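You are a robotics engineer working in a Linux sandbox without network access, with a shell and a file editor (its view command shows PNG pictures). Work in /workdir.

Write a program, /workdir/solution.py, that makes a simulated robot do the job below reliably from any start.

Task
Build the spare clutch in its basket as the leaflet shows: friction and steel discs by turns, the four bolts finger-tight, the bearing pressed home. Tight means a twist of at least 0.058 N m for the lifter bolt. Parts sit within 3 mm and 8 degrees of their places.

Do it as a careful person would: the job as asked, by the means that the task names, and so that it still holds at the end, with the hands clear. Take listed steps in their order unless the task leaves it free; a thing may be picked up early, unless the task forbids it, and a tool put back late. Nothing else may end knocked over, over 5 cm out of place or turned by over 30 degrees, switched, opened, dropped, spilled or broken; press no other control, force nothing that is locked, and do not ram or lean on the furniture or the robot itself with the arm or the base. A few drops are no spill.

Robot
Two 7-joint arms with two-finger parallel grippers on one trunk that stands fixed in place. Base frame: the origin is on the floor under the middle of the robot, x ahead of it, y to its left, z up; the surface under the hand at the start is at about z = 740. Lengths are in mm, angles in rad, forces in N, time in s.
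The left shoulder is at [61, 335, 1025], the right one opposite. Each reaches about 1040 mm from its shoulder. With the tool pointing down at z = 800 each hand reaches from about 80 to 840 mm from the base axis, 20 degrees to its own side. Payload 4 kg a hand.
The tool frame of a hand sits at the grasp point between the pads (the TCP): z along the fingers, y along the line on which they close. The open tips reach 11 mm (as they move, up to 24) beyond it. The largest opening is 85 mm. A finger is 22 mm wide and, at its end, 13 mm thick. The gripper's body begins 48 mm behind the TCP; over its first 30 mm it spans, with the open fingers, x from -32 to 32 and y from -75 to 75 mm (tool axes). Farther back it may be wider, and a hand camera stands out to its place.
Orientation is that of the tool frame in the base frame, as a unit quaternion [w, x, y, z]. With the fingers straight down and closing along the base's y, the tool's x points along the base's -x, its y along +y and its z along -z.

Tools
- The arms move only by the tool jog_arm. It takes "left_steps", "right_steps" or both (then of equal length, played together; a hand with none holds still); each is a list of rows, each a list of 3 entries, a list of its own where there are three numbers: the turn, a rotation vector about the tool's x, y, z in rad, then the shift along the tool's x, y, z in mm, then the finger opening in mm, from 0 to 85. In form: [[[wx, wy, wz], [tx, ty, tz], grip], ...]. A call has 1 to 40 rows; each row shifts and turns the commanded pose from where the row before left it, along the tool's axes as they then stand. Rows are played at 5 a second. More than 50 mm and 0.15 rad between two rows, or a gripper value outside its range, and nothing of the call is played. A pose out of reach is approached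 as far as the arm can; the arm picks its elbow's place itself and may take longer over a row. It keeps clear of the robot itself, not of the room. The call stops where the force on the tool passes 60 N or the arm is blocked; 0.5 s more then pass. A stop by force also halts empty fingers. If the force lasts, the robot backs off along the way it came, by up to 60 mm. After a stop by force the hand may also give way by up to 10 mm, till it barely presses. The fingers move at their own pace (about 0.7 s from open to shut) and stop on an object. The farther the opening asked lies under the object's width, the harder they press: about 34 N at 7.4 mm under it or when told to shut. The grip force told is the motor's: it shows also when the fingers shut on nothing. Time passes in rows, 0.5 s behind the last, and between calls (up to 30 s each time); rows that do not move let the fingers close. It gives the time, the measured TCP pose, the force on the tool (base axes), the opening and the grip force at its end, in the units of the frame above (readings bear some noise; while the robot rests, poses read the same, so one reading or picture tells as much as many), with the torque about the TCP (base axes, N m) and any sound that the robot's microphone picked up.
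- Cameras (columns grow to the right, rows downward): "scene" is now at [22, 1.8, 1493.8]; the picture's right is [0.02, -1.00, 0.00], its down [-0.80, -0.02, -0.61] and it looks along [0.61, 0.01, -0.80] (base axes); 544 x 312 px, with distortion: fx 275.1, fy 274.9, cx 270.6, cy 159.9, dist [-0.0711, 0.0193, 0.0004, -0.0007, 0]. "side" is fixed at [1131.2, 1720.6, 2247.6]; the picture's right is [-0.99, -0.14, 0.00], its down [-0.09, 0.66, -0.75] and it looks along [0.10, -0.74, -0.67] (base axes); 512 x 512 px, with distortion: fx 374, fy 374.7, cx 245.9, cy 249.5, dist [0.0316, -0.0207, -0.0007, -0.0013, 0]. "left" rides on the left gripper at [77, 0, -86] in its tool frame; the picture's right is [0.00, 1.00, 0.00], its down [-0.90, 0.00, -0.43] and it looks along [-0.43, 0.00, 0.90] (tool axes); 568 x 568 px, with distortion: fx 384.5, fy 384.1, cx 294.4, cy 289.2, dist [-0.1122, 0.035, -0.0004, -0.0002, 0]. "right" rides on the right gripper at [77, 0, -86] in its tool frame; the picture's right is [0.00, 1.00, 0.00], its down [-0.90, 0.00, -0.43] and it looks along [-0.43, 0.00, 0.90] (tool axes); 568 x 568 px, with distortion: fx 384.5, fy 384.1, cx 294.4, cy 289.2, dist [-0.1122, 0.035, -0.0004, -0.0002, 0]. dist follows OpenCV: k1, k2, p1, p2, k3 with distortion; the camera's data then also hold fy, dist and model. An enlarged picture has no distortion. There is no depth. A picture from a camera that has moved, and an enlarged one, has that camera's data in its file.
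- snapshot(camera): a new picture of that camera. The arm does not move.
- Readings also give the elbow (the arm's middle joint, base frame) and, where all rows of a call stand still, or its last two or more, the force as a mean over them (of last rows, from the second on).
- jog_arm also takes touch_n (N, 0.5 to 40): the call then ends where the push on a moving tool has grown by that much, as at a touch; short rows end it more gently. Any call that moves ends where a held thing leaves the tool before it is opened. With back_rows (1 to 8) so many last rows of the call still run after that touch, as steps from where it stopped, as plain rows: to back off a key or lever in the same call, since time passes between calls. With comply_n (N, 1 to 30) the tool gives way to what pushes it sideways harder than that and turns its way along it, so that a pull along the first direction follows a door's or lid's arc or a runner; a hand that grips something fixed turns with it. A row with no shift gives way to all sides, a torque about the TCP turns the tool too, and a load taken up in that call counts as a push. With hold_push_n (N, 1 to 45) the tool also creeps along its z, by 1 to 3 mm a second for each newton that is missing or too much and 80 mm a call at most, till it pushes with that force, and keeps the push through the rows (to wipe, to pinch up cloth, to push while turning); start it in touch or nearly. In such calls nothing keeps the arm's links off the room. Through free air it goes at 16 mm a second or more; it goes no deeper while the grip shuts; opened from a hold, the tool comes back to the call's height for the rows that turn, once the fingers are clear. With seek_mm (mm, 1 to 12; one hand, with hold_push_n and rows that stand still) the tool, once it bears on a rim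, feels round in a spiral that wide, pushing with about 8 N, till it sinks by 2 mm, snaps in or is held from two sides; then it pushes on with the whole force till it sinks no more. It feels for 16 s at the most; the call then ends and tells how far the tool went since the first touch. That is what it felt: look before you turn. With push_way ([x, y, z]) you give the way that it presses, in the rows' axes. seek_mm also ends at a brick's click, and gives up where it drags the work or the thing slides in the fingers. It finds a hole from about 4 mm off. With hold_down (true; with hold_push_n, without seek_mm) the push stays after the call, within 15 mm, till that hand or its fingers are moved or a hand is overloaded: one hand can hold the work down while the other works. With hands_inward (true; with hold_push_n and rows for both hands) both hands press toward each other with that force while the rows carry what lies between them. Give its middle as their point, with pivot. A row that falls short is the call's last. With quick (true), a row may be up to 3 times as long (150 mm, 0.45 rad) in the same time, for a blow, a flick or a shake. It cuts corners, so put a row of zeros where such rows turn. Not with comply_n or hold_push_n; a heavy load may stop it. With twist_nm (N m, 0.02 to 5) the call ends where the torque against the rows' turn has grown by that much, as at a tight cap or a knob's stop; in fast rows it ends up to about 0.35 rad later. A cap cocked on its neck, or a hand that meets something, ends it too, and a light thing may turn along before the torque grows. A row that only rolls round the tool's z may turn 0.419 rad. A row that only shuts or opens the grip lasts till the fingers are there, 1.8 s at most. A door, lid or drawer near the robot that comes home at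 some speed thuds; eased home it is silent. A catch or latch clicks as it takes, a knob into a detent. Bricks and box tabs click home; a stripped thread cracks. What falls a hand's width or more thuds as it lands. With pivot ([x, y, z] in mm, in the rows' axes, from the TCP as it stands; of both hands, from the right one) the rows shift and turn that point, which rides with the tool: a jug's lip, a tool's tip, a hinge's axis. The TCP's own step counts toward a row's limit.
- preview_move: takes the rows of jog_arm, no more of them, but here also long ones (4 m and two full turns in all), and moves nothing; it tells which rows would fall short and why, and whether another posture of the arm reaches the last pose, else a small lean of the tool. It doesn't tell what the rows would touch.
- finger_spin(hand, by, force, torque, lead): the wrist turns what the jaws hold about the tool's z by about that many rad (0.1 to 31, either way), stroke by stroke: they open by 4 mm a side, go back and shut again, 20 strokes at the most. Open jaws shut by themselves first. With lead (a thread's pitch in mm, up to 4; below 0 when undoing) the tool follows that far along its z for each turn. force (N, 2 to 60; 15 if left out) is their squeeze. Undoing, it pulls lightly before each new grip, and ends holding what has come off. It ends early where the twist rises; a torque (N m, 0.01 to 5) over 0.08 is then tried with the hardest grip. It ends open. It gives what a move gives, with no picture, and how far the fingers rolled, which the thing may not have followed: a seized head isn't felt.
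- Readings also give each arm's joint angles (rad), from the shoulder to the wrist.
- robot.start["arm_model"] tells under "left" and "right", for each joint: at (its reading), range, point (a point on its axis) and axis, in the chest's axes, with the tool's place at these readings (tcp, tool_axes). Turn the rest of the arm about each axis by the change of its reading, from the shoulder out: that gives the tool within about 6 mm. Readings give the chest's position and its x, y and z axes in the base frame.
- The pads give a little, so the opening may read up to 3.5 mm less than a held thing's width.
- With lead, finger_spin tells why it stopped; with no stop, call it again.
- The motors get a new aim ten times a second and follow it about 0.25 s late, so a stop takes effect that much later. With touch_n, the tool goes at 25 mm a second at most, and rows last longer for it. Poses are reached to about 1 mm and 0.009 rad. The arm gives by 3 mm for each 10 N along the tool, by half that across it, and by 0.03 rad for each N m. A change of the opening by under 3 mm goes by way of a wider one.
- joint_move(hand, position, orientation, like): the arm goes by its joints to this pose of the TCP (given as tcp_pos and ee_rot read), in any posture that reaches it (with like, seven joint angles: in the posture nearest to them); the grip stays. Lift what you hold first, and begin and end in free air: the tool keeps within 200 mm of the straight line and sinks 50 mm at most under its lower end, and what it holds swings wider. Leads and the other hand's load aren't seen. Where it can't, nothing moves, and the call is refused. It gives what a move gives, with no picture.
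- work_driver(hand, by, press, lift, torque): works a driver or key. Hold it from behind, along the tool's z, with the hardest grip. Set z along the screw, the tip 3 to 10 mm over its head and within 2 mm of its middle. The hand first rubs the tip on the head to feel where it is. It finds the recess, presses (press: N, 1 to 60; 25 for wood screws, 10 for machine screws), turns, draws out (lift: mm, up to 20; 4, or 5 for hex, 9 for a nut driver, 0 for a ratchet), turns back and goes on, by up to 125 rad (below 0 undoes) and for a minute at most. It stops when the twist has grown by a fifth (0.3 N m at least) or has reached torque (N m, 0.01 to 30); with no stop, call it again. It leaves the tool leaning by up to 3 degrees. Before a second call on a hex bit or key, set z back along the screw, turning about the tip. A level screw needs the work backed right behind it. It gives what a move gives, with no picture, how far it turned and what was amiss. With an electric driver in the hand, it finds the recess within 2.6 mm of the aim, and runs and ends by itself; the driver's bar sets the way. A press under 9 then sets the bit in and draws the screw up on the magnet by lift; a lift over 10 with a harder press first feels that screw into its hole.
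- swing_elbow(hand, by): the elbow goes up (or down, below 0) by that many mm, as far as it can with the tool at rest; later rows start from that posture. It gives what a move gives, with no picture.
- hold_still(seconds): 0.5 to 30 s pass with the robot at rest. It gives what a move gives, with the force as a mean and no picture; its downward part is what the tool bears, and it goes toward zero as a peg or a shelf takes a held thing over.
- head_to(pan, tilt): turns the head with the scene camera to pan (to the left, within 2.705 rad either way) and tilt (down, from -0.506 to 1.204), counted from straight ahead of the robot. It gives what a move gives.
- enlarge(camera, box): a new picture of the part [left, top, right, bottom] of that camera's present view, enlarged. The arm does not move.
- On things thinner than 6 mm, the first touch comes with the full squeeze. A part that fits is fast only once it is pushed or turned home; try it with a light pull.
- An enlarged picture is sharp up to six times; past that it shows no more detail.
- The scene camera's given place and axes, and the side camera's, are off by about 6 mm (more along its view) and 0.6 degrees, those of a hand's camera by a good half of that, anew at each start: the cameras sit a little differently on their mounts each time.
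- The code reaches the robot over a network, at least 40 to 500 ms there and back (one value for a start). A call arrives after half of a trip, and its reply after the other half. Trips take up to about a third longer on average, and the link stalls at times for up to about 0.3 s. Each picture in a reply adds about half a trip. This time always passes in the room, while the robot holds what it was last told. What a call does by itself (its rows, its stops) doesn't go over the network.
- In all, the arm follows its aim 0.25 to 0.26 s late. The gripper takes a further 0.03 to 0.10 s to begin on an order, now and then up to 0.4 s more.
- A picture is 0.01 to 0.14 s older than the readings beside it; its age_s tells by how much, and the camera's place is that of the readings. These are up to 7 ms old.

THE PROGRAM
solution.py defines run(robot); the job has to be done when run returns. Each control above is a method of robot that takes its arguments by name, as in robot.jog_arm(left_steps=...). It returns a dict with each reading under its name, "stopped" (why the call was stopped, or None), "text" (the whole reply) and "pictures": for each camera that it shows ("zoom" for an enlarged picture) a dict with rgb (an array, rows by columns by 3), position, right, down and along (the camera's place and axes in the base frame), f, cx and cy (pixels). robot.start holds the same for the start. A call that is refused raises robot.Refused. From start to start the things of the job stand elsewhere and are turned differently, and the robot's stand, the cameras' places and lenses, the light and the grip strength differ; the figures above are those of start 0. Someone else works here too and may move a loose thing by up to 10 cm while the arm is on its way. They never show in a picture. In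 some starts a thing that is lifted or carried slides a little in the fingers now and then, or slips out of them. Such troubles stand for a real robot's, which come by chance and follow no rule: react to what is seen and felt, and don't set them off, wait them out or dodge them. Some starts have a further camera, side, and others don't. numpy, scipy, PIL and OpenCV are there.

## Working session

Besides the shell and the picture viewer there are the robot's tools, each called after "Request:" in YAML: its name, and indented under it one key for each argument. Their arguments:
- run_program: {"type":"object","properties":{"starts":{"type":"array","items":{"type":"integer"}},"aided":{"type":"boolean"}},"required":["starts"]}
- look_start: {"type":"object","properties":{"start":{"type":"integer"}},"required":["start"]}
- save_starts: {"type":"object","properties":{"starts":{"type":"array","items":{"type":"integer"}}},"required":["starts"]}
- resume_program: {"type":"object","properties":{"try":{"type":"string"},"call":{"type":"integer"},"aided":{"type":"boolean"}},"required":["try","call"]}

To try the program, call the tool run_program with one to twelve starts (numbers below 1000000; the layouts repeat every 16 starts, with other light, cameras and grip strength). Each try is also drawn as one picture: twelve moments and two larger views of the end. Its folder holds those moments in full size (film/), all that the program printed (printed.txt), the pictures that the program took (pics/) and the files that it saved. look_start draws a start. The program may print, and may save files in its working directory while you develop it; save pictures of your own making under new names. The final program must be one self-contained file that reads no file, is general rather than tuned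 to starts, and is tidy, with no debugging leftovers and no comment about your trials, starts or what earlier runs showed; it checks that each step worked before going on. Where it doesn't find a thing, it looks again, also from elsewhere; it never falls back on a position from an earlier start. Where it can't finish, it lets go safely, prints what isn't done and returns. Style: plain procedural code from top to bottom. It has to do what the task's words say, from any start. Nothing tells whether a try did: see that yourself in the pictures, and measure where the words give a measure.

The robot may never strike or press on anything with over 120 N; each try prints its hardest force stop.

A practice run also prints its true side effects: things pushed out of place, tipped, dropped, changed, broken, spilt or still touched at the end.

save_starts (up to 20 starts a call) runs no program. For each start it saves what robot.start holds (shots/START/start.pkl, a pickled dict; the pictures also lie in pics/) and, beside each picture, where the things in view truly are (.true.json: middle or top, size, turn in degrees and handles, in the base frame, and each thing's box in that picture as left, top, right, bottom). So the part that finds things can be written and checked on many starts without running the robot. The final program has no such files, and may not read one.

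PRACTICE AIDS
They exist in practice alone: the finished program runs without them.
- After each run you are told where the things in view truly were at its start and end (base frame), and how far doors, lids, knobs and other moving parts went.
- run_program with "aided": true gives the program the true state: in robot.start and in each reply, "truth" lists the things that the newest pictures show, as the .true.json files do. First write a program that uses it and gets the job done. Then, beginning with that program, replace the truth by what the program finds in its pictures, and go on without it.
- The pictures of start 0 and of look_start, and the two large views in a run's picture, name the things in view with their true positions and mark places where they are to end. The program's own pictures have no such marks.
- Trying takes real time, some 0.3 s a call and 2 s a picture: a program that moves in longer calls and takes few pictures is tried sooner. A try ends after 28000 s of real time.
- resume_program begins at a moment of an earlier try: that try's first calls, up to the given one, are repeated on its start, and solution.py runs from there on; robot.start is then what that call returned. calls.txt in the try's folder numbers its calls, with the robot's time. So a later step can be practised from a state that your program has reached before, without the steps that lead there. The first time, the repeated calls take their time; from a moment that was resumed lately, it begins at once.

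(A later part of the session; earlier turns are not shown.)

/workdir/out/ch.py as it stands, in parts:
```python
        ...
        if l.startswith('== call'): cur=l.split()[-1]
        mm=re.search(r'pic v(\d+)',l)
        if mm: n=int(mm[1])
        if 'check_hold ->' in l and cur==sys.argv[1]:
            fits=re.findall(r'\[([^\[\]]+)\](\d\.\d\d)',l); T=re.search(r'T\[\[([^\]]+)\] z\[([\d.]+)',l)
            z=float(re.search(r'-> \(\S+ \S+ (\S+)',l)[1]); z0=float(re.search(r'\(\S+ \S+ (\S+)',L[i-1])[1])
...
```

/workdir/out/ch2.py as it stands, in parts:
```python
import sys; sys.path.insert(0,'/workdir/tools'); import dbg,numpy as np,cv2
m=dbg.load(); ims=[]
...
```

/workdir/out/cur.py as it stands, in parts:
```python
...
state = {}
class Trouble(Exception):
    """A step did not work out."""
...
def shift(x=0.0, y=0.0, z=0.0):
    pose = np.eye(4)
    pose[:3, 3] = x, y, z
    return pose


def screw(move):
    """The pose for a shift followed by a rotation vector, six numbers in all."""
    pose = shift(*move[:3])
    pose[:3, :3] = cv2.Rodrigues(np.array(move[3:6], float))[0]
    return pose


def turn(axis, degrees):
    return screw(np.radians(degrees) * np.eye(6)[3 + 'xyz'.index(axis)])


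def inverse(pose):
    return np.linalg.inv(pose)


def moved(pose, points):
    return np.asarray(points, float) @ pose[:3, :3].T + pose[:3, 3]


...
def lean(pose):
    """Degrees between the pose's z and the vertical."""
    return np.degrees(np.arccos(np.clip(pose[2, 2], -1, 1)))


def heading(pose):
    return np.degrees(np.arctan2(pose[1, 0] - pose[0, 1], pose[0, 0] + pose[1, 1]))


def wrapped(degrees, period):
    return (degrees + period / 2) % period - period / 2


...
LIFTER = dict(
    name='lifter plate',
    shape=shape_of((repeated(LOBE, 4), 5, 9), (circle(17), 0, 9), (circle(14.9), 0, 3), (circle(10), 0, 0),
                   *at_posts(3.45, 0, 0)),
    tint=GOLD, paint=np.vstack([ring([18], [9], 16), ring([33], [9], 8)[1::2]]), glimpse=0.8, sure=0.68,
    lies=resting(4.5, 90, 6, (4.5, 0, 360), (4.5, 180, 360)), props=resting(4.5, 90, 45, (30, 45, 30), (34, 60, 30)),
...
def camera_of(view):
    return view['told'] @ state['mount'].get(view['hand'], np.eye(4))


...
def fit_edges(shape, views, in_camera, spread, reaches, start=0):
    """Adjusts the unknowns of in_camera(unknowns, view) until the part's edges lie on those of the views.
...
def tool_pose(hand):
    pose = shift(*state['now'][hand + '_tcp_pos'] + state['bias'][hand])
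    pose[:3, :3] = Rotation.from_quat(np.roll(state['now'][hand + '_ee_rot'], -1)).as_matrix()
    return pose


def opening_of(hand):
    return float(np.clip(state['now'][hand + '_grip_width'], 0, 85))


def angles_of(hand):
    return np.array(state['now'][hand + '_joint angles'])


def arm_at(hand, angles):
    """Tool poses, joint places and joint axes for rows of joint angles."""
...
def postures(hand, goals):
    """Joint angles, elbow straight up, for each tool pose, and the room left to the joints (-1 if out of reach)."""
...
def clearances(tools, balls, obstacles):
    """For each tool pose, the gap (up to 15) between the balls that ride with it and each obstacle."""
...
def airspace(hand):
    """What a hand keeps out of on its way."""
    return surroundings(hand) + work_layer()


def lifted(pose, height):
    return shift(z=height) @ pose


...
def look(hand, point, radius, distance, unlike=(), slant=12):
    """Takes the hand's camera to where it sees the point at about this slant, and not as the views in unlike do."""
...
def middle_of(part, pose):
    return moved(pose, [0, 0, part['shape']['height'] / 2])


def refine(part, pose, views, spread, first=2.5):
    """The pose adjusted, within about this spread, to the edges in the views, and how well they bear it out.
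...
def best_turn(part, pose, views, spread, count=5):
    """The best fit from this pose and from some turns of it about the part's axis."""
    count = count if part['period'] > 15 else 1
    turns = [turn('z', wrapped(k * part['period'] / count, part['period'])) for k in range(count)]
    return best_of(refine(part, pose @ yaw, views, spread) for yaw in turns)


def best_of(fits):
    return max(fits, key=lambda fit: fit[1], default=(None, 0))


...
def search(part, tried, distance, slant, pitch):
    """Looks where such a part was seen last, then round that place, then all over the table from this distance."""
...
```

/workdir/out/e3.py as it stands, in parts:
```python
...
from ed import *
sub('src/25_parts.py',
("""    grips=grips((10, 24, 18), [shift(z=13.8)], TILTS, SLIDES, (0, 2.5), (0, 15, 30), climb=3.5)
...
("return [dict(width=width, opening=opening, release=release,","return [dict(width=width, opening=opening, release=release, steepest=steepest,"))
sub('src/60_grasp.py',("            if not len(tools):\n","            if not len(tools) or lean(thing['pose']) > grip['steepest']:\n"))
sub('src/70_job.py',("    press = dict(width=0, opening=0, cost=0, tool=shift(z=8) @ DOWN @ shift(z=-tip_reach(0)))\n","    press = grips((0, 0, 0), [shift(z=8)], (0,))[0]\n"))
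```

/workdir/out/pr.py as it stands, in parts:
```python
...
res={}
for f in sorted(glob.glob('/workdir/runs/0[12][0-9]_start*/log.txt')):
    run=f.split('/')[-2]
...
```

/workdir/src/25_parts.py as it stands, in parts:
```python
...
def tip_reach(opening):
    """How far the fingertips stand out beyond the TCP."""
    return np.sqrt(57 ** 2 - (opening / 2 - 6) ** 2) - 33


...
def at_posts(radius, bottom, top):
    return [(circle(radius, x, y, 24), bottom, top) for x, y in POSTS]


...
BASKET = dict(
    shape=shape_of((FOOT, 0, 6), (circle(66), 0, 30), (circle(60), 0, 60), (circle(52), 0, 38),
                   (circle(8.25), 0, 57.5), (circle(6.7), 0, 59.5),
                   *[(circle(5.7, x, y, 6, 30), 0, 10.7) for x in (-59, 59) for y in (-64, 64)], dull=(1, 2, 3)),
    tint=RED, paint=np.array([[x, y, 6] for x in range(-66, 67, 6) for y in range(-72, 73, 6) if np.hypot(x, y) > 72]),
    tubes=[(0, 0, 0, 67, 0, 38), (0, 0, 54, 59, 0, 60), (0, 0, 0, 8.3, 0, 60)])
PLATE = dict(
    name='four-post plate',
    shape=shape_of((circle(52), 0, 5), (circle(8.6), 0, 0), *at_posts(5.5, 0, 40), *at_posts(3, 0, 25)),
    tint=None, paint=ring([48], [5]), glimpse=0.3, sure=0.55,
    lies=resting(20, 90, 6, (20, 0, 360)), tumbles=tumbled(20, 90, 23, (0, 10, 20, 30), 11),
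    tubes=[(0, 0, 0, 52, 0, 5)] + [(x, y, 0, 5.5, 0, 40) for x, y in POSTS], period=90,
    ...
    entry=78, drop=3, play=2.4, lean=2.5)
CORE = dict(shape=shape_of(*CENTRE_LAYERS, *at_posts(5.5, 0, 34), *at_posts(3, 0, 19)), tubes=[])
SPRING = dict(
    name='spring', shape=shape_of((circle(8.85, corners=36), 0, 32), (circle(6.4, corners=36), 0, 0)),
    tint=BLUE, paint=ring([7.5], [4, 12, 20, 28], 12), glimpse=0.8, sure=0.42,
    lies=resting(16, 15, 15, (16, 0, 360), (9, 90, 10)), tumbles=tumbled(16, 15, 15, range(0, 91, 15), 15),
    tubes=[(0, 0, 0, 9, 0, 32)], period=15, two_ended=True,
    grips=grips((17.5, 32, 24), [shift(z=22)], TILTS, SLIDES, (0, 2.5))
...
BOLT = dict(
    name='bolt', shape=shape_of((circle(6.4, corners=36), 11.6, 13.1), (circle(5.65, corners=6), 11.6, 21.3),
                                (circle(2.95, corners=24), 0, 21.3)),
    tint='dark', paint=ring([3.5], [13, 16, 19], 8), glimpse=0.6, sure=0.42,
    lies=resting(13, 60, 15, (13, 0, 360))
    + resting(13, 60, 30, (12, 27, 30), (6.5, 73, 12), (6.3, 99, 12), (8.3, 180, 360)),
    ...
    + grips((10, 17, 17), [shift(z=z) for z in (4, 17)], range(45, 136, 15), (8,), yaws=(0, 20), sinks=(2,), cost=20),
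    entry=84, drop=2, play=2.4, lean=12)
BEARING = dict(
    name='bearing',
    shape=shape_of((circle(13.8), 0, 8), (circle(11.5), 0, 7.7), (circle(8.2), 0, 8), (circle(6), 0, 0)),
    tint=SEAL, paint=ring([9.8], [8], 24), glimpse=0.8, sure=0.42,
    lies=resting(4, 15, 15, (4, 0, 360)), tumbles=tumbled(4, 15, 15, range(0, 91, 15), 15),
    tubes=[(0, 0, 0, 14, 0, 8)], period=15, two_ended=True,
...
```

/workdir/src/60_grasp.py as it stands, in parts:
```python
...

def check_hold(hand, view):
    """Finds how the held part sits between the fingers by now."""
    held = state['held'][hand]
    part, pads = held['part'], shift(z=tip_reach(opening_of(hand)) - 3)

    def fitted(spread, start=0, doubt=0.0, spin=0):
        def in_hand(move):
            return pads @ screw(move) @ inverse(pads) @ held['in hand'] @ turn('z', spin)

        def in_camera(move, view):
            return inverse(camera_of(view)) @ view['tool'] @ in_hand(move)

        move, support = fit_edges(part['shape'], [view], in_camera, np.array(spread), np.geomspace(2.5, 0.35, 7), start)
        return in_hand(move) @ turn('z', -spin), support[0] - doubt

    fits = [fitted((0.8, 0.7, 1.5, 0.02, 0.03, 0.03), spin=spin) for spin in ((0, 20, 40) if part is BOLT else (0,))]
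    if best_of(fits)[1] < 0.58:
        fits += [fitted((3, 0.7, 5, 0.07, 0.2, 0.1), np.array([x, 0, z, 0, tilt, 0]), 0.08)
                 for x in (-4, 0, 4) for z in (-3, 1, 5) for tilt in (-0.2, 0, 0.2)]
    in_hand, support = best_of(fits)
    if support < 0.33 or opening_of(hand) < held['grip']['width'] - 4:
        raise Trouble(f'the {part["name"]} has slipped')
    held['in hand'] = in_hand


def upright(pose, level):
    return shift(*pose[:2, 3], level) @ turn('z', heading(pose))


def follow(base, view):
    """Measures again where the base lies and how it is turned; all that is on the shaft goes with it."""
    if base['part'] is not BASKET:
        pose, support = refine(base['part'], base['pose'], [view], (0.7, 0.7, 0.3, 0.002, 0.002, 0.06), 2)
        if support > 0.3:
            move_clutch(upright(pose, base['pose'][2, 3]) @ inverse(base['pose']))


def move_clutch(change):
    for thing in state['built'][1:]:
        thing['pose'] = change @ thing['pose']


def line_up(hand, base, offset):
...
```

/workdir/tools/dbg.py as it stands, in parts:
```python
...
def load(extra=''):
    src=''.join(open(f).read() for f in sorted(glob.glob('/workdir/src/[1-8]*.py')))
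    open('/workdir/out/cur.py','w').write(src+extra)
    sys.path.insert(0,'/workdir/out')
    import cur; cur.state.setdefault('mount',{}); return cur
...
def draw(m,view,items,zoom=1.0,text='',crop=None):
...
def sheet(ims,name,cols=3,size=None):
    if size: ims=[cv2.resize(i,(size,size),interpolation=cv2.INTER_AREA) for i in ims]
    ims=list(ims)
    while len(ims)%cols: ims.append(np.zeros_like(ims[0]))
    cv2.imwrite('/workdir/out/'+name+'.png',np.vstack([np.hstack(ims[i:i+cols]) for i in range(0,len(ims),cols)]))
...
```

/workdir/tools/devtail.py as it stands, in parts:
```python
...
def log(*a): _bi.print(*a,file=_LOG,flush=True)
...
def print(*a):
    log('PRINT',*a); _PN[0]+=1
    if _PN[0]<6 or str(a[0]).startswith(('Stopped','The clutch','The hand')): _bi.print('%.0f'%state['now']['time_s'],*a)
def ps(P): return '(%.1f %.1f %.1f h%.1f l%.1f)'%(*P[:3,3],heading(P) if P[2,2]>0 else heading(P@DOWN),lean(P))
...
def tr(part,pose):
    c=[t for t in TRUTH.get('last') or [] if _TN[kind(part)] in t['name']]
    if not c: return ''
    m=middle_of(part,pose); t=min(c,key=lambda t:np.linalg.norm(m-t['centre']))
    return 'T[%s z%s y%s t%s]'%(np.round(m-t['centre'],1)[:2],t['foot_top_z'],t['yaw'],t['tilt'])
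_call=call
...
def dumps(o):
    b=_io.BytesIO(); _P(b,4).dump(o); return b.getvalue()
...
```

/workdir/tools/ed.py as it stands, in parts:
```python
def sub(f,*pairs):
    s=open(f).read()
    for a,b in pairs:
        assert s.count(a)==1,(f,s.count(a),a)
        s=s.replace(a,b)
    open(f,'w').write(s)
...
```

```bash
cd /workdir; cp -r src out/src_023; cat > out/e1.py <<'E'
import sys; sys.path.insert(0,'/workdir/tools'); from ed import sub,fn
fn('60_grasp.py','check_hold','''def check_hold(hand, view):
    """Finds how the held part sits between the fingers by now.

    One view hardly tells how far off a small part is, so such a part is taken to have slid straight down, if that fits.
    """
    held = state['held'][hand]
    part, (down_x, _, down_z) = held['part'], -view['tool'][2, :3]
    pads = shift(z=tip_reach(opening_of(hand)) - 3) @ turn('y', np.degrees(np.arctan2(down_x, down_z)))

    def fitted(spread, start=0, doubt=0.0, spin=0):
        def in_hand(move):
            return pads @ screw(move) @ inverse(pads) @ held['in hand'] @ turn('z', spin)

        def in_camera(move, view):
            return inverse(camera_of(view)) @ view['tool'] @ in_hand(move)

        move, support = fit_edges(part['shape'], [view], in_camera, np.array(spread), np.geomspace(2.5, 0.35, 7), start)
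        return in_hand(move) @ turn('z', -spin), support[0] - doubt

    fits = [fitted((0.8, 0.7, 1.5, 0.02, 0.03, 0.03), spin=spin) for spin in ((0, 20, 40) if part is BOLT else (0,))]
    for aside, enough in (0.7, 0.58), (3, 0.58 if part['shape']['radius'] > 20 else 0.4):
        if best_of(fits)[1] < enough:
            fits += [fitted((aside, 0.7, 5, 0.07, 0.2, 0.1), np.array([x * aside, 0, z, 0, tilt, 0]), 0.08)
                     for x in (-1.3, 0, 1.3) for z in (-3, 1, 5) for tilt in (-0.2, 0, 0.2)]
    in_hand, support = best_of(fits)
    if support < 0.33 or opening_of(hand) < held['grip']['width'] - 4:
        raise Trouble(f'the {part["name"]} has slipped')
    held['in hand'] = in_hand
''')
sub('25_parts.py',("entry=84, drop=2, play=2.4, lean=12","entry=84, drop=1.5, play=2.4, lean=12"))
E
cat tools/ed.py; python out/e1.py
cat > out/ch3.py <<'E'
import sys,re,glob; sys.path.insert(0,'/workdir/tools'); import dbg,numpy as np
m=dbg.load(); new=m.check_hold
src=open('/workdir/out/src_023/60_grasp.py').read(); i=src.index('def check_hold'); j=src.index('def upright'); exec(src[i:j],m.__dict__); old=m.check_hold
TN=dict(BOLT='bolt',SPRING='spring',BEARING='bearing')
for f in sorted(glob.glob('/workdir/runs/0[12][0-9]_start*/log.txt')):
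    run=f.split('/')[-2]
    if int(run[:3])<18 or run=='023_start64' and 0: continue
    L=open(f).read().split('\n'); cur=None
    for i,l in enumerate(L):
        if l.startswith('== call'): cur=l.split()[-1]
        mm=re.search(r'pic v(\d+)',l)
        if mm: n=int(mm[1])
        if 'check_hold ->' in l and cur in sys.argv[1:]:
            s=[float(x) for x in re.findall(r'\](\d\.\d\d)',l)]
            if len(s)<3 or s[0]>=0.58 or (run=='023_start64' and n>85): continue
            out=[]
            for fn in (None,old,new):
                v=dbg.V(m,run,n); H=m.state['held'][v['hand']]
                try: fn and fn(v['hand'],v)
                except m.Trouble: out.append('slipped'); continue
                P=v['tool']@H['in hand']; c=m.middle_of(H['part'],P)
                t=min([t for t in v['d']['truth'] if TN[cur] in t['name']],key=lambda t:np.linalg.norm(c-t['centre']))
                e=(c-t['centre'])[:2]; ax=m.camera_of(v)[:2,3]-c[:2]; ax/=np.linalg.norm(ax)
                out.append('%5.1f %5.1f l%4.1f'%(e@ax,P[2,3]-t['foot_top_z'][0],min(m.lean(P),180-m.lean(P))))
            print(run[4:].ljust(8),'%3d'%n,cur[:3],'tau%3.0f'%(180-m.lean(v['tool'])),' | '.join(out),'t',t['tilt'])
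E
OMP_NUM_THREADS=1 timeout 550 python out/ch3.py BOLT SPRING BEARING
```

```text
def sub(f,*pairs):
    s=open(f).read()
    for a,b in pairs:
        assert s.count(a)==1,(f,s.count(a),a)
        s=s.replace(a,b)
    open(f,'w').write(s)
def fn(f,name,new):
    """replace top-level function"""
    import re
    s=open(f).read()
    m=re.search(r'^def %s\(.*?(?=^\S|\Z)'%name,s,re.S|re.M); assert m,name
    body=m.group(0); tail=body[len(body.rstrip('\n')):]
    s=s[:m.start()]+(new.strip('\n')+tail if new.strip() else '')+s[m.end():]
    open(f,'w').write(s)
start1    61 SPR tau  0  -0.2   0.8 l 0.2 |   0.8   0.1 l 4.8 |   0.8   0.1 l 4.8 t 1
start15   56 SPR tau  0  -2.4   0.3 l 0.4 |  -1.1  -0.8 l 4.5 |  -1.1  -0.8 l 4.5 t 0
start15   64 SPR tau  0  -1.6   0.7 l 0.3 |  -0.7   0.0 l 4.4 |  -0.7   0.0 l 4.4 t 1
start15   80 BOL tau  0   0.6  -0.8 l 0.1 |  -1.3  -1.5 l 1.7 |  -1.3  -1.5 l 1.7 t 1
start8    97 BOL tau 12   0.4  -0.4 l 0.2 |  -1.0  -1.0 l 2.1 |  -1.0  -1.0 l 2.1 t 2
start32  151 BOL tau 48  -1.3   0.6 l 0.2 |  -1.7  -0.4 l 1.3 |  -1.7  -0.4 l 1.3 t 2
start32  152 BOL tau 49  -1.9  -0.5 l 0.1 |  -1.8  -0.3 l 1.0 |  -1.8  -0.3 l 1.0 t 0
start34  201 BOL tau 48  -1.0   2.4 l 0.3 |  -4.9   1.1 l 6.2 |  -4.9   1.1 l 6.2 t 6
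start40  147 BOL tau 12  -1.8   0.0 l 0.2 |  -1.2  -0.9 l 0.5 |  -1.2  -0.9 l 0.5 t 3
start40  148 BOL tau 12  -0.7  -1.1 l 0.2 |  -1.5  -0.6 l 3.3 |  -1.5  -0.6 l 3.3 t 2
start40  216 BOL tau 73   1.5  -0.4 l 0.1 |  -2.5   1.0 l 3.1 |  -2.5   1.0 l 3.1 t 3
start41  125 BOL tau 48  -1.3   0.5 l 0.1 |  -1.7  -0.3 l 0.4 |  -1.7  -0.3 l 0.4 t 1
start41  147 BOL tau 73   0.1   1.1 l 0.1 |  -0.7   0.6 l 6.0 |  -0.7   0.6 l 6.0 t 2
start41  148 BOL tau 79  -0.6   0.7 l 0.2 |  -0.7   0.8 l 0.4 |  -0.7   0.8 l 0.4 t 4
start44   97 SPR tau 36   0.0   1.1 l 0.1 |   0.4   1.3 l 1.8 |   0.4   1.3 l 1.8 t 178
start45  150 SPR tau  0   0.7   1.6 l 0.2 |   0.5  -1.6 l 2.9 |   0.5  -1.6 l 2.9 t 1
start45  359 BOL tau  0   0.5  -0.4 l 0.3 |  -0.1  -1.4 l 2.0 |  -0.1  -1.4 l 2.0 t 0
start54   88 SPR tau  0   0.9  -0.6 l 0.1 |   0.1  -1.9 l 1.8 |   0.1  -1.9 l 1.8 t 0
start55   69 SPR tau  0  -0.6   0.5 l 0.2 |   0.6   0.2 l 5.3 |   0.6   0.2 l 5.3 t 1
start57  108 BOL tau 36   2.4   2.5 l 0.2 |   2.0   2.0 l 0.2 |   2.0   2.0 l 0.2 t 4
start57  109 BOL tau 36   2.0   1.3 l 0.3 |  -0.2   0.1 l 3.8 |  -0.2   0.1 l 3.8 t 4
start59   74 SPR tau  0  -0.1  -0.3 l 0.2 |  -0.7  -2.3 l 2.5 |  -0.7  -2.3 l 2.5 t 0
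start59   94 BOL tau  0   0.5   0.5 l 0.0 |  -0.9  -1.1 l 2.5 |  -0.9  -1.1 l 2.5 t 2
start60  112 BOL tau 90  -0.1   0.3 l 0.2 |   0.6  -0.1 l 1.0 |   0.6  -0.1 l 1.0 t 1
start63   85 BOL tau  0   0.5   0.1 l 0.3 |   0.3   0.6 l 0.5 |   0.3   0.6 l 0.5 t 0
start63   86 BOL tau  0   0.6   0.7 l 0.2 |   0.4   0.1 l 1.1 |   0.4   0.1 l 1.1 t 0
start63  113 BOL tau 90  -0.9   2.6 l 0.1 |   1.0   1.0 l 2.1 |   1.0   1.0 l 2.1 t 2
start64   68 BOL tau  0   0.8   1.0 l 0.2 |  -0.2  -1.3 l 2.5 |  -0.2  -1.3 l 2.5 t 2
start67  108 BOL tau  0  -1.2   0.5 l 0.1 |  -3.3  -2.1 l 1.0 |  -3.3  -2.1 l 1.0 t 1
start67  117 BOL tau 12  -0.1   0.6 l 0.1 |  -0.2   0.2 l 0.7 |  -0.2   0.2 l 0.7 t 1
start74   54 SPR tau 24  -0.9  -1.5 l 0.3 |  -4.3  -2.3 l11.4 |  -4.3  -2.3 l11.4 t 1
start74  100 BOL tau 90  -1.8   0.4 l 0.2 |  -0.6  -0.2 l 0.1 |  -0.6  -0.2 l 0.1 t 2
start78   87 BOL tau  0   1.1   0.5 l 0.1 |   0.2  -1.1 l 2.0 |   0.2  -1.1 l 2.0 t 1
start88   77 BOL tau 12   0.6   0.8 l 0.1 |   0.1   1.0 l 1.5 |   0.1   1.0 l 1.5 t 2
start88   86 BOL tau 90   0.3   1.1 l 0.1 |  -1.0  -1.4 l 6.0 |  -1.0  -1.4 l 6.0 t 5Traceback (most recent call last):
  File "/workdir/out/e1.py", line 2, in <module>
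    fn('60_grasp.py','check_hold','''def check_hold(hand, view):
    ~~^^^^^^^^^^^^^^^^^^^^^^^^^^^^^^^^^^^^^^^^^^^^^^^^^^^^^^^^^^
        """Finds how the held part sits between the fingers by now.
        ^^^^^^^^^^^^^^^^^^^^^^^^^^^^^^^^^^^^^^^^^^^^^^^^^^^^^^^^^^^
    ...<25 lines>...
        held['in hand'] = in_hand
        ^^^^^^^^^^^^^^^^^^^^^^^^^
    ''')
    ^^^^
  File "/workdir/tools/ed.py", line 10, in fn
    s=open(f).read()
      ~~~~^^^
FileNotFoundError: [Errno 2] No such file or directory: '60_grasp.py'
```

```bash
cd /workdir/src; python ../out/e1.py; cd ..; OMP_NUM_THREADS=1 timeout 550 python out/ch3.py BOLT SPRING BEARING
```

```text
start1    61 SPR tau  0  -0.2   0.8 l 0.2 |   0.8   0.1 l 4.8 |  -0.5  -2.1 l 4.6 t 1
start15   56 SPR tau  0  -2.4   0.3 l 0.4 |  -1.1  -0.8 l 4.5 |  -2.6  -2.7 l 1.8 t 0
start15   64 SPR tau  0  -1.6   0.7 l 0.3 |  -0.7   0.0 l 4.4 |  -1.8  -1.8 l 4.4 t 1
start15   80 BOL tau  0   0.6  -0.8 l 0.1 |  -1.3  -1.5 l 1.7 |   0.2   0.8 l 1.8 t 1
start8    97 BOL tau 12   0.4  -0.4 l 0.2 |  -1.0  -1.0 l 2.1 |   0.1   0.1 l 2.2 t 2
start32  151 BOL tau 48  -1.3   0.6 l 0.2 |  -1.7  -0.4 l 1.3 |  -1.3  -0.4 l 0.7 t 2
start32  152 BOL tau 49  -1.9  -0.5 l 0.1 |  -1.8  -0.3 l 1.0 |  -1.9  -0.3 l 0.8 t 0
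start34  201 BOL tau 48  -1.0   2.4 l 0.3 |  -4.9   1.1 l 6.2 |  -1.4   1.3 l 5.4 t 6
start40  147 BOL tau 12  -1.8   0.0 l 0.2 |  -1.2  -0.9 l 0.5 |  -1.2  -0.9 l 0.3 t 3
start40  148 BOL tau 12  -0.7  -1.1 l 0.2 |  -1.5  -0.6 l 3.3 |  -1.2   0.0 l 3.3 t 2
start40  216 BOL tau 73   1.5  -0.4 l 0.1 |  -2.5   1.0 l 3.1 |   1.3  -0.2 l 0.3 t 3
start41  125 BOL tau 48  -1.3   0.5 l 0.1 |  -1.7  -0.3 l 0.4 |  -1.3  -0.2 l 0.6 t 1
start41  147 BOL tau 73   0.1   1.1 l 0.1 |  -0.7   0.6 l 6.0 |  -1.3   0.3 l 5.9 t 2
start41  148 BOL tau 79  -0.6   0.7 l 0.2 |  -0.7   0.8 l 0.4 |  -0.6   0.8 l 0.3 t 4
start44   97 SPR tau 36   0.0   1.1 l 0.1 |   0.4   1.3 l 1.8 |  -0.4   0.3 l 5.4 t 178
start45  150 SPR tau  0   0.7   1.6 l 0.2 |   0.5  -1.6 l 2.9 |   0.3  -1.9 l 2.9 t 1
start45  359 BOL tau  0   0.5  -0.4 l 0.3 |  -0.1  -1.4 l 2.0 |   0.2  -0.8 l 2.1 t 0
start54   88 SPR tau  0   0.9  -0.6 l 0.1 |   0.1  -1.9 l 1.8 |   0.6  -0.1 l 0.4 t 0
start55   69 SPR tau  0  -0.6   0.5 l 0.2 |   0.6   0.2 l 5.3 |  -0.9  -2.5 l 5.0 t 1
start57  108 BOL tau 36   2.4   2.5 l 0.2 |   2.0   2.0 l 0.2 |   2.2   2.1 l 0.2 t 4
start57  109 BOL tau 36   2.0   1.3 l 0.3 |  -0.2   0.1 l 3.8 |   2.0   1.0 l 0.7 t 4
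start59   74 SPR tau  0  -0.1  -0.3 l 0.2 |  -0.7  -2.3 l 2.5 |  -0.6  -2.0 l 2.5 t 0
start59   94 BOL tau  0   0.5   0.5 l 0.0 |  -0.9  -1.1 l 2.5 |   0.1   0.4 l 2.5 t 2
start60  112 BOL tau 90  -0.1   0.3 l 0.2 |   0.6  -0.1 l 1.0 |  -0.1  -1.0 l 0.8 t 1
start63   85 BOL tau  0   0.5   0.1 l 0.3 |   0.3   0.6 l 0.5 |   0.2   0.1 l 1.0 t 0
start63   86 BOL tau  0   0.6   0.7 l 0.2 |   0.4   0.1 l 1.1 |   0.4   0.1 l 1.1 t 0
start63  113 BOL tau 90  -0.9   2.6 l 0.1 |   1.0   1.0 l 2.1 |  -1.3  -1.1 l 1.6 t 2
start64   68 BOL tau  0   0.8   1.0 l 0.2 |  -0.2  -1.3 l 2.5 |   0.5  -0.2 l 2.6 t 2
start67  108 BOL tau  0  -1.2   0.5 l 0.1 |  -3.3  -2.1 l 1.0 |  -1.5   0.6 l 0.8 t 1
start67  117 BOL tau 12  -0.1   0.6 l 0.1 |  -0.2   0.2 l 0.7 |  -0.1   0.2 l 0.7 t 1
start74   54 SPR tau 24  -0.9  -1.5 l 0.3 |  -4.3  -2.3 l11.4 |  -2.1  -2.0 l 9.5 t 1
start74  100 BOL tau 90  -1.8   0.4 l 0.2 |  -0.6  -0.2 l 0.1 |  -1.5  -1.0 l 0.1 t 2
start78   87 BOL tau  0   1.1   0.5 l 0.1 |   0.2  -1.1 l 2.0 |   0.7  -0.1 l 2.1 t 1
start88   77 BOL tau 12   0.6   0.8 l 0.1 |   0.1   1.0 l 1.5 |   0.1   1.0 l 1.5 t 2
start88   86 BOL tau 90   0.3   1.1 l 0.1 |  -1.0  -1.4 l 6.0 |  -1.2  -1.6 l 6.0 t 5
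```

```bash
cd /workdir/src; cat > ../out/e2.py <<'E'
import sys; sys.path.insert(0,'/workdir/tools'); from ed import sub,fn
sub('60_grasp.py',("""    for aside, enough in (0.7, 0.58), (3, 0.58 if part['shape']['radius'] > 20 else 0.4):
        if best_of(fits)[1] < enough:
            fits += [fitted((aside, 0.7, 5, 0.07, 0.2, 0.1), np.array([x * aside, 0, z, 0, tilt, 0]), 0.08)
""","""    wider = [(3, 0.58, 0.08)] if part['shape']['radius'] > 20 else [(0.7, 0.58, 0.14), (3, 0.4, 0.14)]
    for aside, enough, doubt in wider:
        if best_of(fits)[1] < enough:
            fits += [fitted((aside, 0.7, 5, 0.07, 0.2, 0.1), np.array([x * aside, 0, z, 0, tilt, 0]), doubt)
"""))
E
python ../out/e2.py; cd ..; cat > out/fo.py <<'E'
import re,glob,numpy as np
R={}
for f in sorted(glob.glob('/workdir/runs/0[12][0-9]_start*/log.txt')):
    run=f.split('/')[-2]
    if int(run[:3])<19: continue
    cur=None
    for l in open(f):
        if l.startswith('== call'): cur=' '.join(l.split()[5:])
        mm=re.search(r'refine -> (\w+) \((\S+) (\S+) (\S+) h(\S+) l\S+ from .*\) (\d\.\d\d) T.* y(\S+) t',l)
        if mm and mm[1] in('CORE','LIFTER','PLATE'):
            err=(float(mm[5])-float(mm[7])+45)%90-45
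            R.setdefault((mm[1],cur,'good' if abs(err)<4 else 'BAD'),[]).append((float(mm[6]),run[2:],round(err),round((float(mm[7])+45)%90-45)))
for k,v in sorted(R.items(),key=str):
    print(k,len(v),np.percentile([x[0] for x in v],[0,5,25,50,100]).round(2),'true turn range',min(x[3] for x in v),max(x[3] for x in v), sorted({x[1] for x in v}) if k[2]=='BAD' else '')
E
python out/fo.py; grep -c "true_up" runs/022_*/log.txt | head -3; for r in runs/022_start* runs/019_start*; do awk '/== call.*true_up/{f=1;next} /== call/{f=0} f' $r/log.txt | wc -l; done | tr '\n' ' '
```

```text
('CORE', 'install LIFTER', 'BAD') 3 [0.18 0.2  0.28 0.37 0.54] true turn range -2 -2 ['9_start38']
('CORE', 'install LIFTER', 'good') 68 [0.28 0.43 0.46 0.5  0.82] true turn range -3 1 
('CORE', 'install SPRING', 'BAD') 7 [0.25 0.25 0.26 0.29 0.32] true turn range -2 -2 ['9_start38']
('CORE', 'install SPRING', 'good') 463 [0.24 0.51 0.57 0.61 0.75] true turn range -3 1 
('LIFTER', 'install BEARING', 'good') 47 [0.44 0.46 0.56 0.6  0.82] true turn range -6 3 
('LIFTER', 'install BOLT', 'BAD') 28 [0.06 0.07 0.19 0.23 0.39] true turn range -40 43 ['3_start64']
('LIFTER', 'install BOLT', 'good') 509 [0.16 0.43 0.63 0.73 0.95] true turn range -8 4 
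('LIFTER', 'press_home', 'good') 20 [0.52 0.53 0.56 0.58 0.63] true turn range -2 1 
('LIFTER', 'tighten', 'BAD') 14 [0.31 0.32 0.33 0.36 0.4 ] true turn range -29 -10 ['3_start78', '3_start86']
('LIFTER', 'tighten', 'good') 226 [0.54 0.61 0.65 0.67 0.77] true turn range -8 3 
('PLATE', 'install CENTRE', 'good') 39 [0.11 0.18 0.34 0.38 0.5 ] true turn range -2 1 
('PLATE', 'install FRICTION', 'good') 23 [0.25 0.27 0.34 0.36 0.4 ] true turn range -2 4 
('PLATE', 'install PLATE', 'good') 12 [0.68 0.69 0.74 0.76 0.78] true turn range 0 0 
runs/022_start52/log.txt:1
runs/022_start53/log.txt:1
runs/022_start54/log.txt:0
0 0 0 0 0 0 0 0 0 0 0 0 0 0 0 0 0 0 0 0 0 0 0 0 
```

```bash
cd /workdir/src; cat > ../out/e3.py <<'E'
import sys; sys.path.insert(0,'/workdir/tools'); from ed import sub,fn
fn('60_grasp.py','follow','''def follow(base, view):
    """Measures again where the base lies and how it is turned; all that is on the shaft goes with it."""
    if base['part'] is BASKET:
        return
    spread = 0.7, 0.7, 0.3, 0.002, 0.002, 0.06
    pose, support = refine(base['part'], base['pose'], [view], spread, 2)
    if support < 0.42 and base['part'] is not PLATE:
        turned, better = best_turn(base['part'], base['pose'], [view], spread, 12)
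        if better > max(support + 0.12, 0.45):
            pose, support = turned, better
    if support > 0.3:
        move_clutch(upright(pose, base['pose'][2, 3]) @ inverse(base['pose']))
''')
sub('25_parts.py',("*at_posts(3, 0, 19)), tubes=[])","*at_posts(3, 0, 19)), tubes=[], period=90)"))
E
python ../out/e3.py; cd ..; cat > out/t13.py <<'E'
import sys,time; sys.path.insert(0,'/workdir/tools'); import dbg,numpy as np
m=dbg.load()
for run,ns in (('023_start64',(69,70,74,75,83,84,85)),('023_start78',range(90,100)),('023_start86',range(102,112))):
  for n in ns:
    try: v=dbg.V(m,run,n)
    except Exception: continue
    b=[t for t in m.state['built'] if t['part'] is m.LIFTER][0]; h0=m.heading(b['pose']); t0=time.time(); m.follow(b,v)
    T=[t['yaw'] for t in v['d']['truth'] if 'lifter plate' in t['name']]
    print(run,n,v['d']['by'],'%.1f -> %.1f'%(h0,m.heading(b['pose'])),[m.wrapped(x,90) for x in T],'%.1fs'%(time.time()-t0))
E
OMP_NUM_THREADS=1 python out/t13.py
cat > out/t14.py <<'E'
import sys; sys.path.insert(0,'/workdir/tools'); from replay import *
v=at('023_start88',87); S['held'].clear(); h='right'; R=S['robot']; R.r['right_grip_width']=18
print(m.angles_of(h), dbg.ps(m,m.tool_pose(h)), m.postures(h,m.tool_pose(h)))
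P=m.lifted(m.tool_pose(h),-17); R.put(h,P,m.postures(h,P)[0][0]); S['aim'][h]=P
base=[t for t in S['built'] if t['part'] is m.LIFTER][0]
_r=m.route_is_clear; N=[0,0]
def rc(*a):
    r=_r(*a); N[int(r)]+=1; return r
m.route_is_clear=rc
try: m.look(h,m.moved(base['pose'],[-19,19,12]),56,178,[],25)
except Exception as e: print('EXC',repr(e))
print(N)
E
OMP_NUM_THREADS=1 python out/t14.py
```

```text
023_start64 69 ['install', 'seated', 'look'] 1.2 -> 1.2 [12.0] 0.6s
023_start64 70 ['install', 'seated', 'look'] 1.2 -> 1.2 [12.0] 0.6s
023_start64 74 ['set_down', 'set_down', 'line_up'] 1.2 -> 1.2 [12.0] 0.4s
023_start64 75 ['install', 'seated', 'look'] 1.2 -> 1.2 [27.0] 0.6s
023_start64 83 ['set_down', 'set_down', 'line_up'] 1.2 -> 1.2 [27.0] 0.5s
023_start64 84 ['install', 'seated', 'look'] 1.2 -> -47.3 [43.0] 0.6s
023_start64 85 ['install', 'seated', 'look'] 1.2 -> 1.2 [43.0] 0.6s
023_start78 90 ['<genexpr>', 'tighten', 'tighten'] -8.2 -> -24.4 [-24.0] 0.6s
023_start78 91 ['tighten', 'tighten', 'hover'] -8.2 -> -24.3 [-24.0] 0.6s
023_start78 92 ['<genexpr>', 'tighten', 'tighten'] -7.8 -> -17.5 [-17.0] 0.6s
023_start78 93 ['tighten', 'tighten', 'hover'] -8.6 -> -17.5 [-17.0] 0.5s
023_start78 94 ['<genexpr>', 'tighten', 'tighten'] -10.4 -> -26.3 [-26.0] 0.5s
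023_start78 95 ['tighten', 'tighten', 'hover'] -9.4 -> -26.4 [-26.0] 0.5s
023_start78 96 ['<genexpr>', 'tighten', 'tighten'] -10.3 -> -22.4 [-22.0] 0.6s
023_start86 102 ['<genexpr>', 'tighten', 'tighten'] 1.9 -> -10.4 [-10.0] 0.7s
023_start86 103 ['tighten', 'tighten', 'hover'] 3.8 -> -10.5 [-10.0] 0.6s
023_start86 104 ['<genexpr>', 'tighten', 'tighten'] 4.4 -> -15.9 [-15.0] 0.7s
023_start86 105 ['tighten', 'tighten', 'hover'] 2.9 -> -16.0 [-15.0] 0.7s
023_start86 106 ['<genexpr>', 'tighten', 'tighten'] 1.6 -> -23.9 [-23.0] 0.6s
023_start86 107 ['tighten', 'tighten', 'hover'] 1.0 -> -23.8 [-23.0] 0.6s
023_start86 108 ['<genexpr>', 'tighten', 'tighten'] 1.0 -> -29.8 [-29.0] 0.6s
[ 1.14  1.35  0.01  0.93  1.42  1.58 -2.29] (597.6 101.5 882.4 h148.6 l84.1) (array([[ 1.13,  1.35,  0.  ,  0.93,  1.43,  1.58, -2.29]]), array([0.46]))
Going elsewhere: there is no clear way for the right arm.
Going elsewhere: there is no clear way for the right arm.
Going elsewhere: there is no clear way for the right arm.
Going elsewhere: there is no clear way for the right arm.
Going elsewhere: there is no clear way for the right arm.
EXC NoWay('the right hand cannot be brought there')
[1110, 0]
```

```bash
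cd /workdir; cat > out/t13.py <<'E'
import sys,time; sys.path.insert(0,'/workdir/tools'); import dbg,numpy as np
m=dbg.load(); ims=[]
for n in (69,70,74,75,83,85):
    v=dbg.V(m,'023_start64',n)
    b=[t for t in m.state['built'] if t['part'] is m.LIFTER][0]
    out=[]
    for sp in ((0.7,0.7,0.3,.002,.002,.06),(1.5,1.5,0.3,.002,.002,.06),(3,3,0.3,.002,.002,.1)):
        p,s=m.best_turn(m.LIFTER,b['pose'],[v],sp,12); out.append('%s %.2f'%(dbg.ps(m,p),s))
    print(n,out); ims.append(dbg.draw(m,v,[(m.LIFTER['shape'],p)],400/v['image'].shape[0]))
dbg.sheet(ims,'a',3,400)
E
OMP_NUM_THREADS=1 python out/t13.py
```

```text
69 ['(533.4 23.1 815.0 h15.7 l0.0) 0.34', '(532.2 21.7 814.8 h11.9 l0.0) 0.80', '(532.2 21.7 814.8 h11.9 l0.0) 0.80']
70 ['(534.2 22.2 815.1 h15.0 l0.0) 0.32', '(534.2 21.7 815.1 h10.7 l0.0) 0.39', '(533.0 21.1 814.9 h11.9 l0.0) 0.76']
74 ['(534.7 22.8 815.0 h15.7 l0.0) 0.44', '(534.6 22.7 815.0 h15.5 l0.0) 0.43', '(534.5 22.8 815.0 h15.1 l0.0) 0.41']
75 ['(533.9 22.4 815.0 h-8.6 l0.0) 0.26', '(532.1 21.7 814.8 h27.2 l0.0) 0.88', '(532.1 21.7 814.9 h27.2 l0.0) 0.88']
83 ['(534.4 23.3 815.0 h33.1 l0.0) 0.32', '(532.4 22.4 814.9 h27.3 l0.0) 0.76', '(532.4 22.4 814.9 h27.3 l0.0) 0.76']
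85 ['(534.2 22.0 815.1 h-42.9 l0.0) 0.26', '(533.8 19.9 814.9 h42.7 l0.0) 0.82', '(533.8 19.9 814.9 h42.7 l0.0) 0.82']
```

View /workdir/out/a.png

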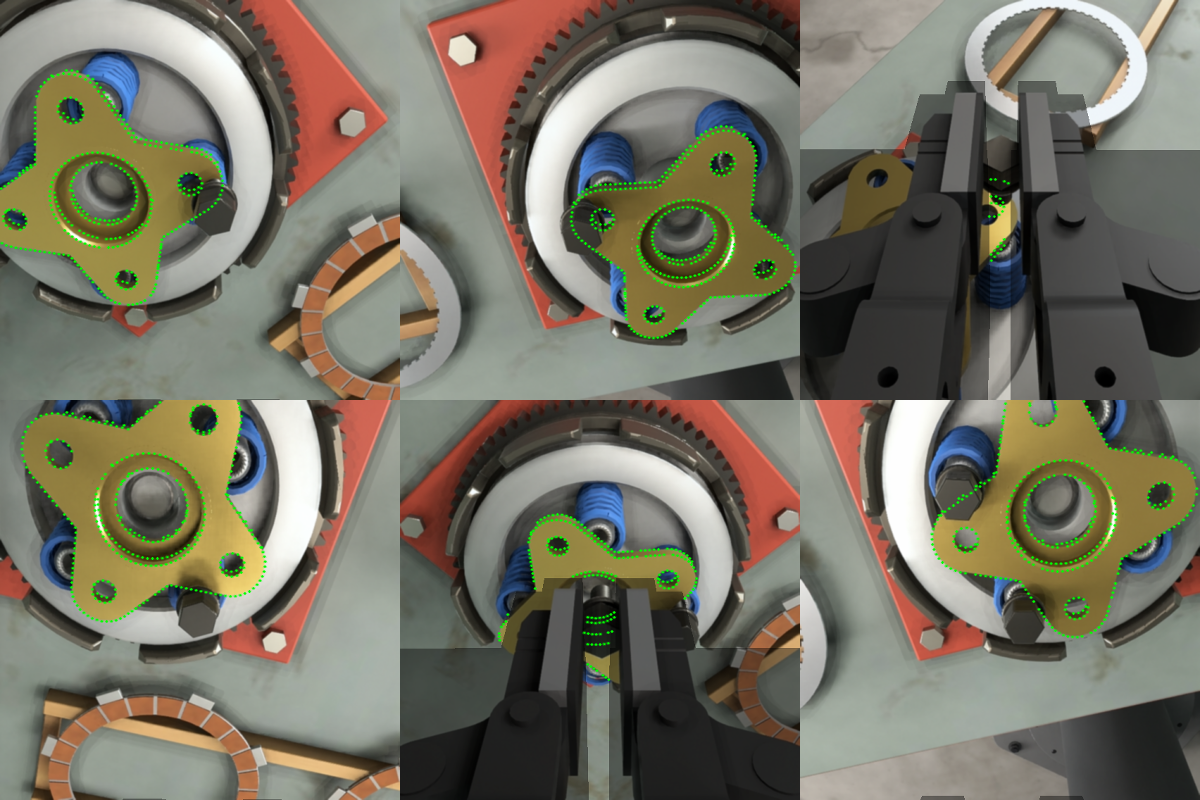

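```bash
cd /workdir; cat > out/t14.py <<'E'
import sys,collections; sys.path.insert(0,'/workdir/tools'); from replay import *
v=at('023_start88',87); S['held'].clear(); h='right'; R=S['robot']; R.r['right_grip_width']=18
P=m.lifted(m.tool_pose(h),-17); R.put(h,P,m.postures(h,P)[0][0]); S['aim'][h]=P
base=[t for t in S['built'] if t['part'] is m.LIFTER][0]
C=collections.Counter(); best=[]
def rc(hand,stops,balls):
    path=np.vstack([np.linspace(a,b,20) for a,b in zip(stops,stops[1:])]); tools,places,_=m.arm_at(hand,path)
    elbows,around=np.array([m.shift(*p) for p in places[:,3]]),m.airspace(hand)
    gaps=np.c_[m.clearances(tools,balls,around),m.clearances(elbows,np.array([[0,0,0,60]]),around)]
    d=gaps-np.minimum(gaps[[0,-1]].min(0)-2,5); C[tuple(np.flatnonzero(d.min(0)<=0).tolist())]+=1
    best.append((d.min(),np.unravel_index(d.argmin(),d.shape),np.round(stops,2),gaps[0].round(1))); return False
m.route_is_clear=rc
try: m.look(h,m.moved(base['pose'],[-19,19,12]),56,178,[],25)
except Exception as e: print('EXC',repr(e))
print(C); print(*max(best,key=lambda b:b[0]),sep='\n'); print([dbg.ps(m,p) for p in S['barred'][h]])
E
OMP_NUM_THREADS=1 python out/t14.py;  sed -n '440,470p;520,533p;590,604p' runs/023_start74/log.txt | grep -v likeness | cut -c1-220
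```

```text
Going elsewhere: there is no clear way for the right arm.
Going elsewhere: there is no clear way for the right arm.
Going elsewhere: there is no clear way for the right arm.
Going elsewhere: there is no clear way for the right arm.
Going elsewhere: there is no clear way for the right arm.
EXC NoWay('the right hand cannot be brought there')
Counter({(3,): 1014, (3, 7): 90, (3, 6, 7): 6})
-15.35987709254347
(np.int64(6), np.int64(3))
[[ 1.13  1.38  0.    0.91  1.43  1.58 -2.3 ]
 [ 1.24  1.07  0.    1.53  1.34  1.59 -2.62]
 [ 0.89  0.66  0.    1.84  1.45  0.39 -1.95]]
[ 15.   15.   15.  -36.4  15.   15.   15.   13.7  15.   15.   15.   15.   15.   15.   15.   15. ]
['(627.1 109.8 920.6 h60.0 l10.0)', '(532.6 112.4 869.8 h165.0 l40.0)', '(532.6 67.8 869.8 h-165.0 l40.0)', '(615.7 112.9 920.6 h90.0 l10.0)', '(577.1 90.1 915.2 h180.0 l0.0)']
== call 254 t673 cpu153 install BOLT
    255 677 jm r (358.3 -170.4 888.4 h-45 l0.3) w18.1/0 F[0 0 0] e[ 0.1 -0.2 -0.4]   
    256 pic v071
  notice -> BEA(416.2 -236.6 739.9 h-0.7 l0.0)0.83 BOL(357.0 -238.8 739.9 h36.3 l0.0)0.98 BOL(346.3 -142.4 746.2 h-152.6 l93.9)0.89 | 9 hints 
    257 688 jm r (329.1 -144.4 861.9 h150 l9.9) w18.1/0 F[0 0 0] e[0.2 0.2 0.4]   
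    258 pic v072
  closer -> BOLT (345.5 -142.3 746.4 h-166.8 l94.5) 0.48 T[[-2.   0.6] z[736.0, 757.0] y-44.0 t98]
  hunt -> BOLT (345.5 -142.3 746.4 h-146.6 l94.7) 0.47 T[[-2.   0.7] z[736.0, 757.0] y-44.0 t98]
  find -> BOLT (345.5 -142.3 746.4 h-166.8 l94.5) T[[-2.   0.6] z[736.0, 757.0] y-44.0 t98]
  choose_grip -> right w10 c-0.5 (331.4 -165.6 765.3 h59 l4.5)
    259 706 jm r (331.6 -165.6 818.4 h59 l4.3) w18.1/0 F[ 0 -1  0] e[0.2 0.  0.1]   
    260 707 jog r (331.7 -165.4 818.2 h59 l4.5) w23.8/0 F[ 0  0 -1]   
    261 pic v073
  best_turn -> BOLT (345.7 -142.5 745.6 h-168.5 l95.1) 0.53 T[[-1.9  0.5] z[736.0, 757.0] y-44.0 t98]
  choose_grip -> right w10 c-0.5 (331.3 -165.9 764.2 h58 l5.1)
    262 710 jm r (331.2 -165.6 818.1 h59 l5.2) w23.8/0 F[0 0 0] e[-0.1  0.3 -0.2]   
    263 712 jog r (331.1 -167.1 769.5 h59 l5.2) w23.8/0 F[-1  0  0]   
    264 715 jog r (331.0 -166.2 763.8 h59 l5.2) w23.8/0 F[-1 -1  0] STOP stopped in row 8 (right hand): the force on the tool changed by as much as was asked  
    265 717 jog r (331.3 -167.0 763.9 h58 l5.1) w11.5/26 F[0 0 0]   
  pick -> right
    266 719 jog r (330.5 -165.9 823.1 h58 l5.1) w11.5/27 F[0 0 0]   
    267 721 jm r (331.1 -166.6 883.4 h59 l5.1) w11.5/26 F[0 0 0] e[ 0.1 -0.4 -0.4]   
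    268 730 jm r (318.8 -84.9 882.5 h-92 l89.1) w11.5/26 F[0 0 0] e[-6.9  8.4  3.5] STOP stopped (right hand): the arm was blocked (upper arm on something outside)  
  TROUBLE in travel the right arm was stopped on its way (stopped (right hand): the arm was blocked (upper arm on something outside); the commanded pose is now the measured one)
PRINT Trying again: the right arm was stopped on its way (stopped (right hand): the arm was blocked (upper arm on something outside); the commanded pose is now the measured one).
    269 731 hold_still r (318.8 -84.9 882.6 h-92 l89.2) w11.5/26 F[-1  0  0]   
  put_aside right
    270 740 jm r (396.0 -135.8 881.9 h90 l63.1) w11.5/26 F[0 0 0] e[-0.2 -0.  -0.1]   
    271 741 jm r (474.1 -186.7 831.1 h90 l63.2) w11.5/26 F[ 0  0 -1] e[ 0.5 -0.  -0.4]   
    272 746 jog r (473.5 -185.3 771.9 h90 l63.2) w11.5/26 F[0 0 0] STOP stopped in row 23 (right hand): the force on the tool changed by as much as was asked  
    273 748 jog r (473.5 -185.6 772.2 h90 l63.1) w23.9/0 F[0 0 0]   
    302 833 jog r (351.3 -279.9 822.4 h-99 l35.9) w24.2/0 F[0 0 0]   
    303 pic v082
  best_turn -> BOLT (349.6 -291.2 739.3 h2.0 l0.0) 0.67 T[[-1.4  0.8] z[740.0, 761.0] y124.0 t0]
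  choose_grip -> right w10 c18.0 (349.1 -277.1 775.0 h-88 l36.0)
    304 842 jm r (348.9 -276.8 822.9 h-88 l35.9) w24.2/0 F[0 0 0] e[-0.2  0.3  0.5] DQ0.10   
    305 845 jog r (349.0 -277.5 779.8 h-88 l35.8) w24.2/0 F[0 1 0]   
    306 847 jog r (347.9 -277.2 775.9 h-88 l35.8) w24.2/0 F[0 1 0]   
    307 848 jm r (349.2 -277.4 775.1 h-88 l35.9) w24.2/0 F[0 0 1] e[ 0.1 -0.3  0.1]   
    308 850 jog r (349.1 -277.4 775.0 h-88 l35.9) w11.6/28 F[0 0 0]   
  pick -> right
    309 852 jog r (349.6 -277.5 831.9 h-88 l35.9) w11.6/28 F[ 0  0 -1]   
  TROUBLE in travel there is no clear way for the right arm
PRINT Trying again: there is no clear way for the right arm.
    310 854 hold_still r (349.6 -277.4 831.5 h-88 l35.9) w11.6/28 F[0 0 0]   
  choose_grip -> right w10 c13.0 (473.8 -223.7 765.3 h93 l8.2)
    344 941 jm r (474.2 -223.6 817.7 h93 l8.2) w24.1/0 F[0 0 0] e[0.4 0.1 0.3]   
    345 944 jog r (474.6 -223.4 771.7 h93 l8.2) w24.1/0 F[1 0 0]   
    346 946 jog r (473.7 -222.5 764.1 h93 l8.2) w24.1/0 F[0 0 0] STOP stopped in row 8 (right hand): the force on the tool changed by as much as was asked  
    347 948 jog r (473.8 -222.6 764.4 h93 l8.2) w11.7/26 F[0 0 0]   
  pick -> right
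    348 950 jog r (473.2 -223.7 825.4 h93 l8.2) w11.7/26 F[0 0 1]   
    349 952 jm r (471.6 -218.1 875.4 h93 l8.2) w11.7/26 F[-1  1  0] e[ 0.   0.2 -0.2]   
   350 joint_move EXC it found no way there; nothing moved
    351 960 jm r (388.8 -192.3 832.3 h-176 l50.3) w11.7/26 F[0 0 0] e[ 0.2 -0.3 -0.1]   
    352 966 jm r (420.5 -175.7 865.3 h-112 l63.4) w11.7/26 F[0 0 1] e[-49.   38.3 -11.7] DQ0.68 STOP stopped (right hand): the arm was blocked (upper arm on something outside)  
  TROUBLE in travel the right arm was stopped on its way (stopped (right hand): the arm was blocked (upper arm on something outside); the commanded pose is now the measured one)
PRINT Trying again: the right arm was stopped on its way (stopped (right hand): the arm was blocked (upper arm on something outside); the commanded pose is now the measured one).
    353 968 hold_still r (420.4 -175.8 865.2 h-112 l63.2) w11.7/26 F[0 1 0]   
  put_aside right
```

```bash
cd /workdir; sed -n '266,270p;349,354p' runs/023_start74/calls.txt | cut -c1-400; cat > out/t15.py <<'E'
import sys; sys.path.insert(0,'/workdir/tools'); from replay import *
v=at('023_start74',73); print(S['bench'][:3,3]); import json
print(json.dumps(S['model']['right'])[:1500])
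E
python out/t15.py; ls runs/023_start74/film | head -20
```

```text
266 719.1 s jog_arm
267 720.8 s joint_move
268 729.7 s joint_move
269 731.4 s hold_still
270 739.6 s joint_move
349 951.9 s joint_move
350 959.9 s joint_move
351 966.0 s joint_move
352 967.8 s hold_still
353 971.5 s joint_move
354 976.7 s jog_arm
[333.38  70.88 739.91]
{"at": [1.0376, 0.44611, 1.46538, 1.61303, -0.44523, 1.48702, -2.68519], "range": [[-3.05433, 3.05433], [-2.19911, 2.19911], [-3.05433, 3.05433], [0.03491, 2.53073], [-3.05433, 3.05433], [-2.04204, 2.04204], [-3.05433, 3.05433]], "point": [[60.0, -330.0, -128.4], [64.6, -332.7, 0.0], [116.3, -257.8, 189.8], [164.7, -174.3, 376.8], [353.5, -260.6, 356.7], [448.4, -307.0, 347.9], [448.5, -306.8, 180.4]], "axis": [[0.0, 0.0, 1.0], [-0.8612, 0.5083, 0.0], [-0.2193, -0.3716, -0.9021], [0.3654, 0.826, -0.4291], [-0.8945, 0.4391, 0.0835], [0.4407, 0.8977, 0.0], [-0.0002, 0.0, 1.0]], "slides": [false, false, false, false, false, false, false], "tcp": [448.5, -306.8, 38.4], "tool_axes": [[-1.0, -0.0001, -0.0002], [-0.0001, 1.0, 0.0], [0.0002, 0.0, -1.0]]}
00_0s.png
01_56s.png
02_83s.png
03_138s.png
04_177s.png
05_273s.png
06_343s.png
07_496s.png
08_623s.png
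09_882s.png
10_1040s.png
11_1207s.png
```

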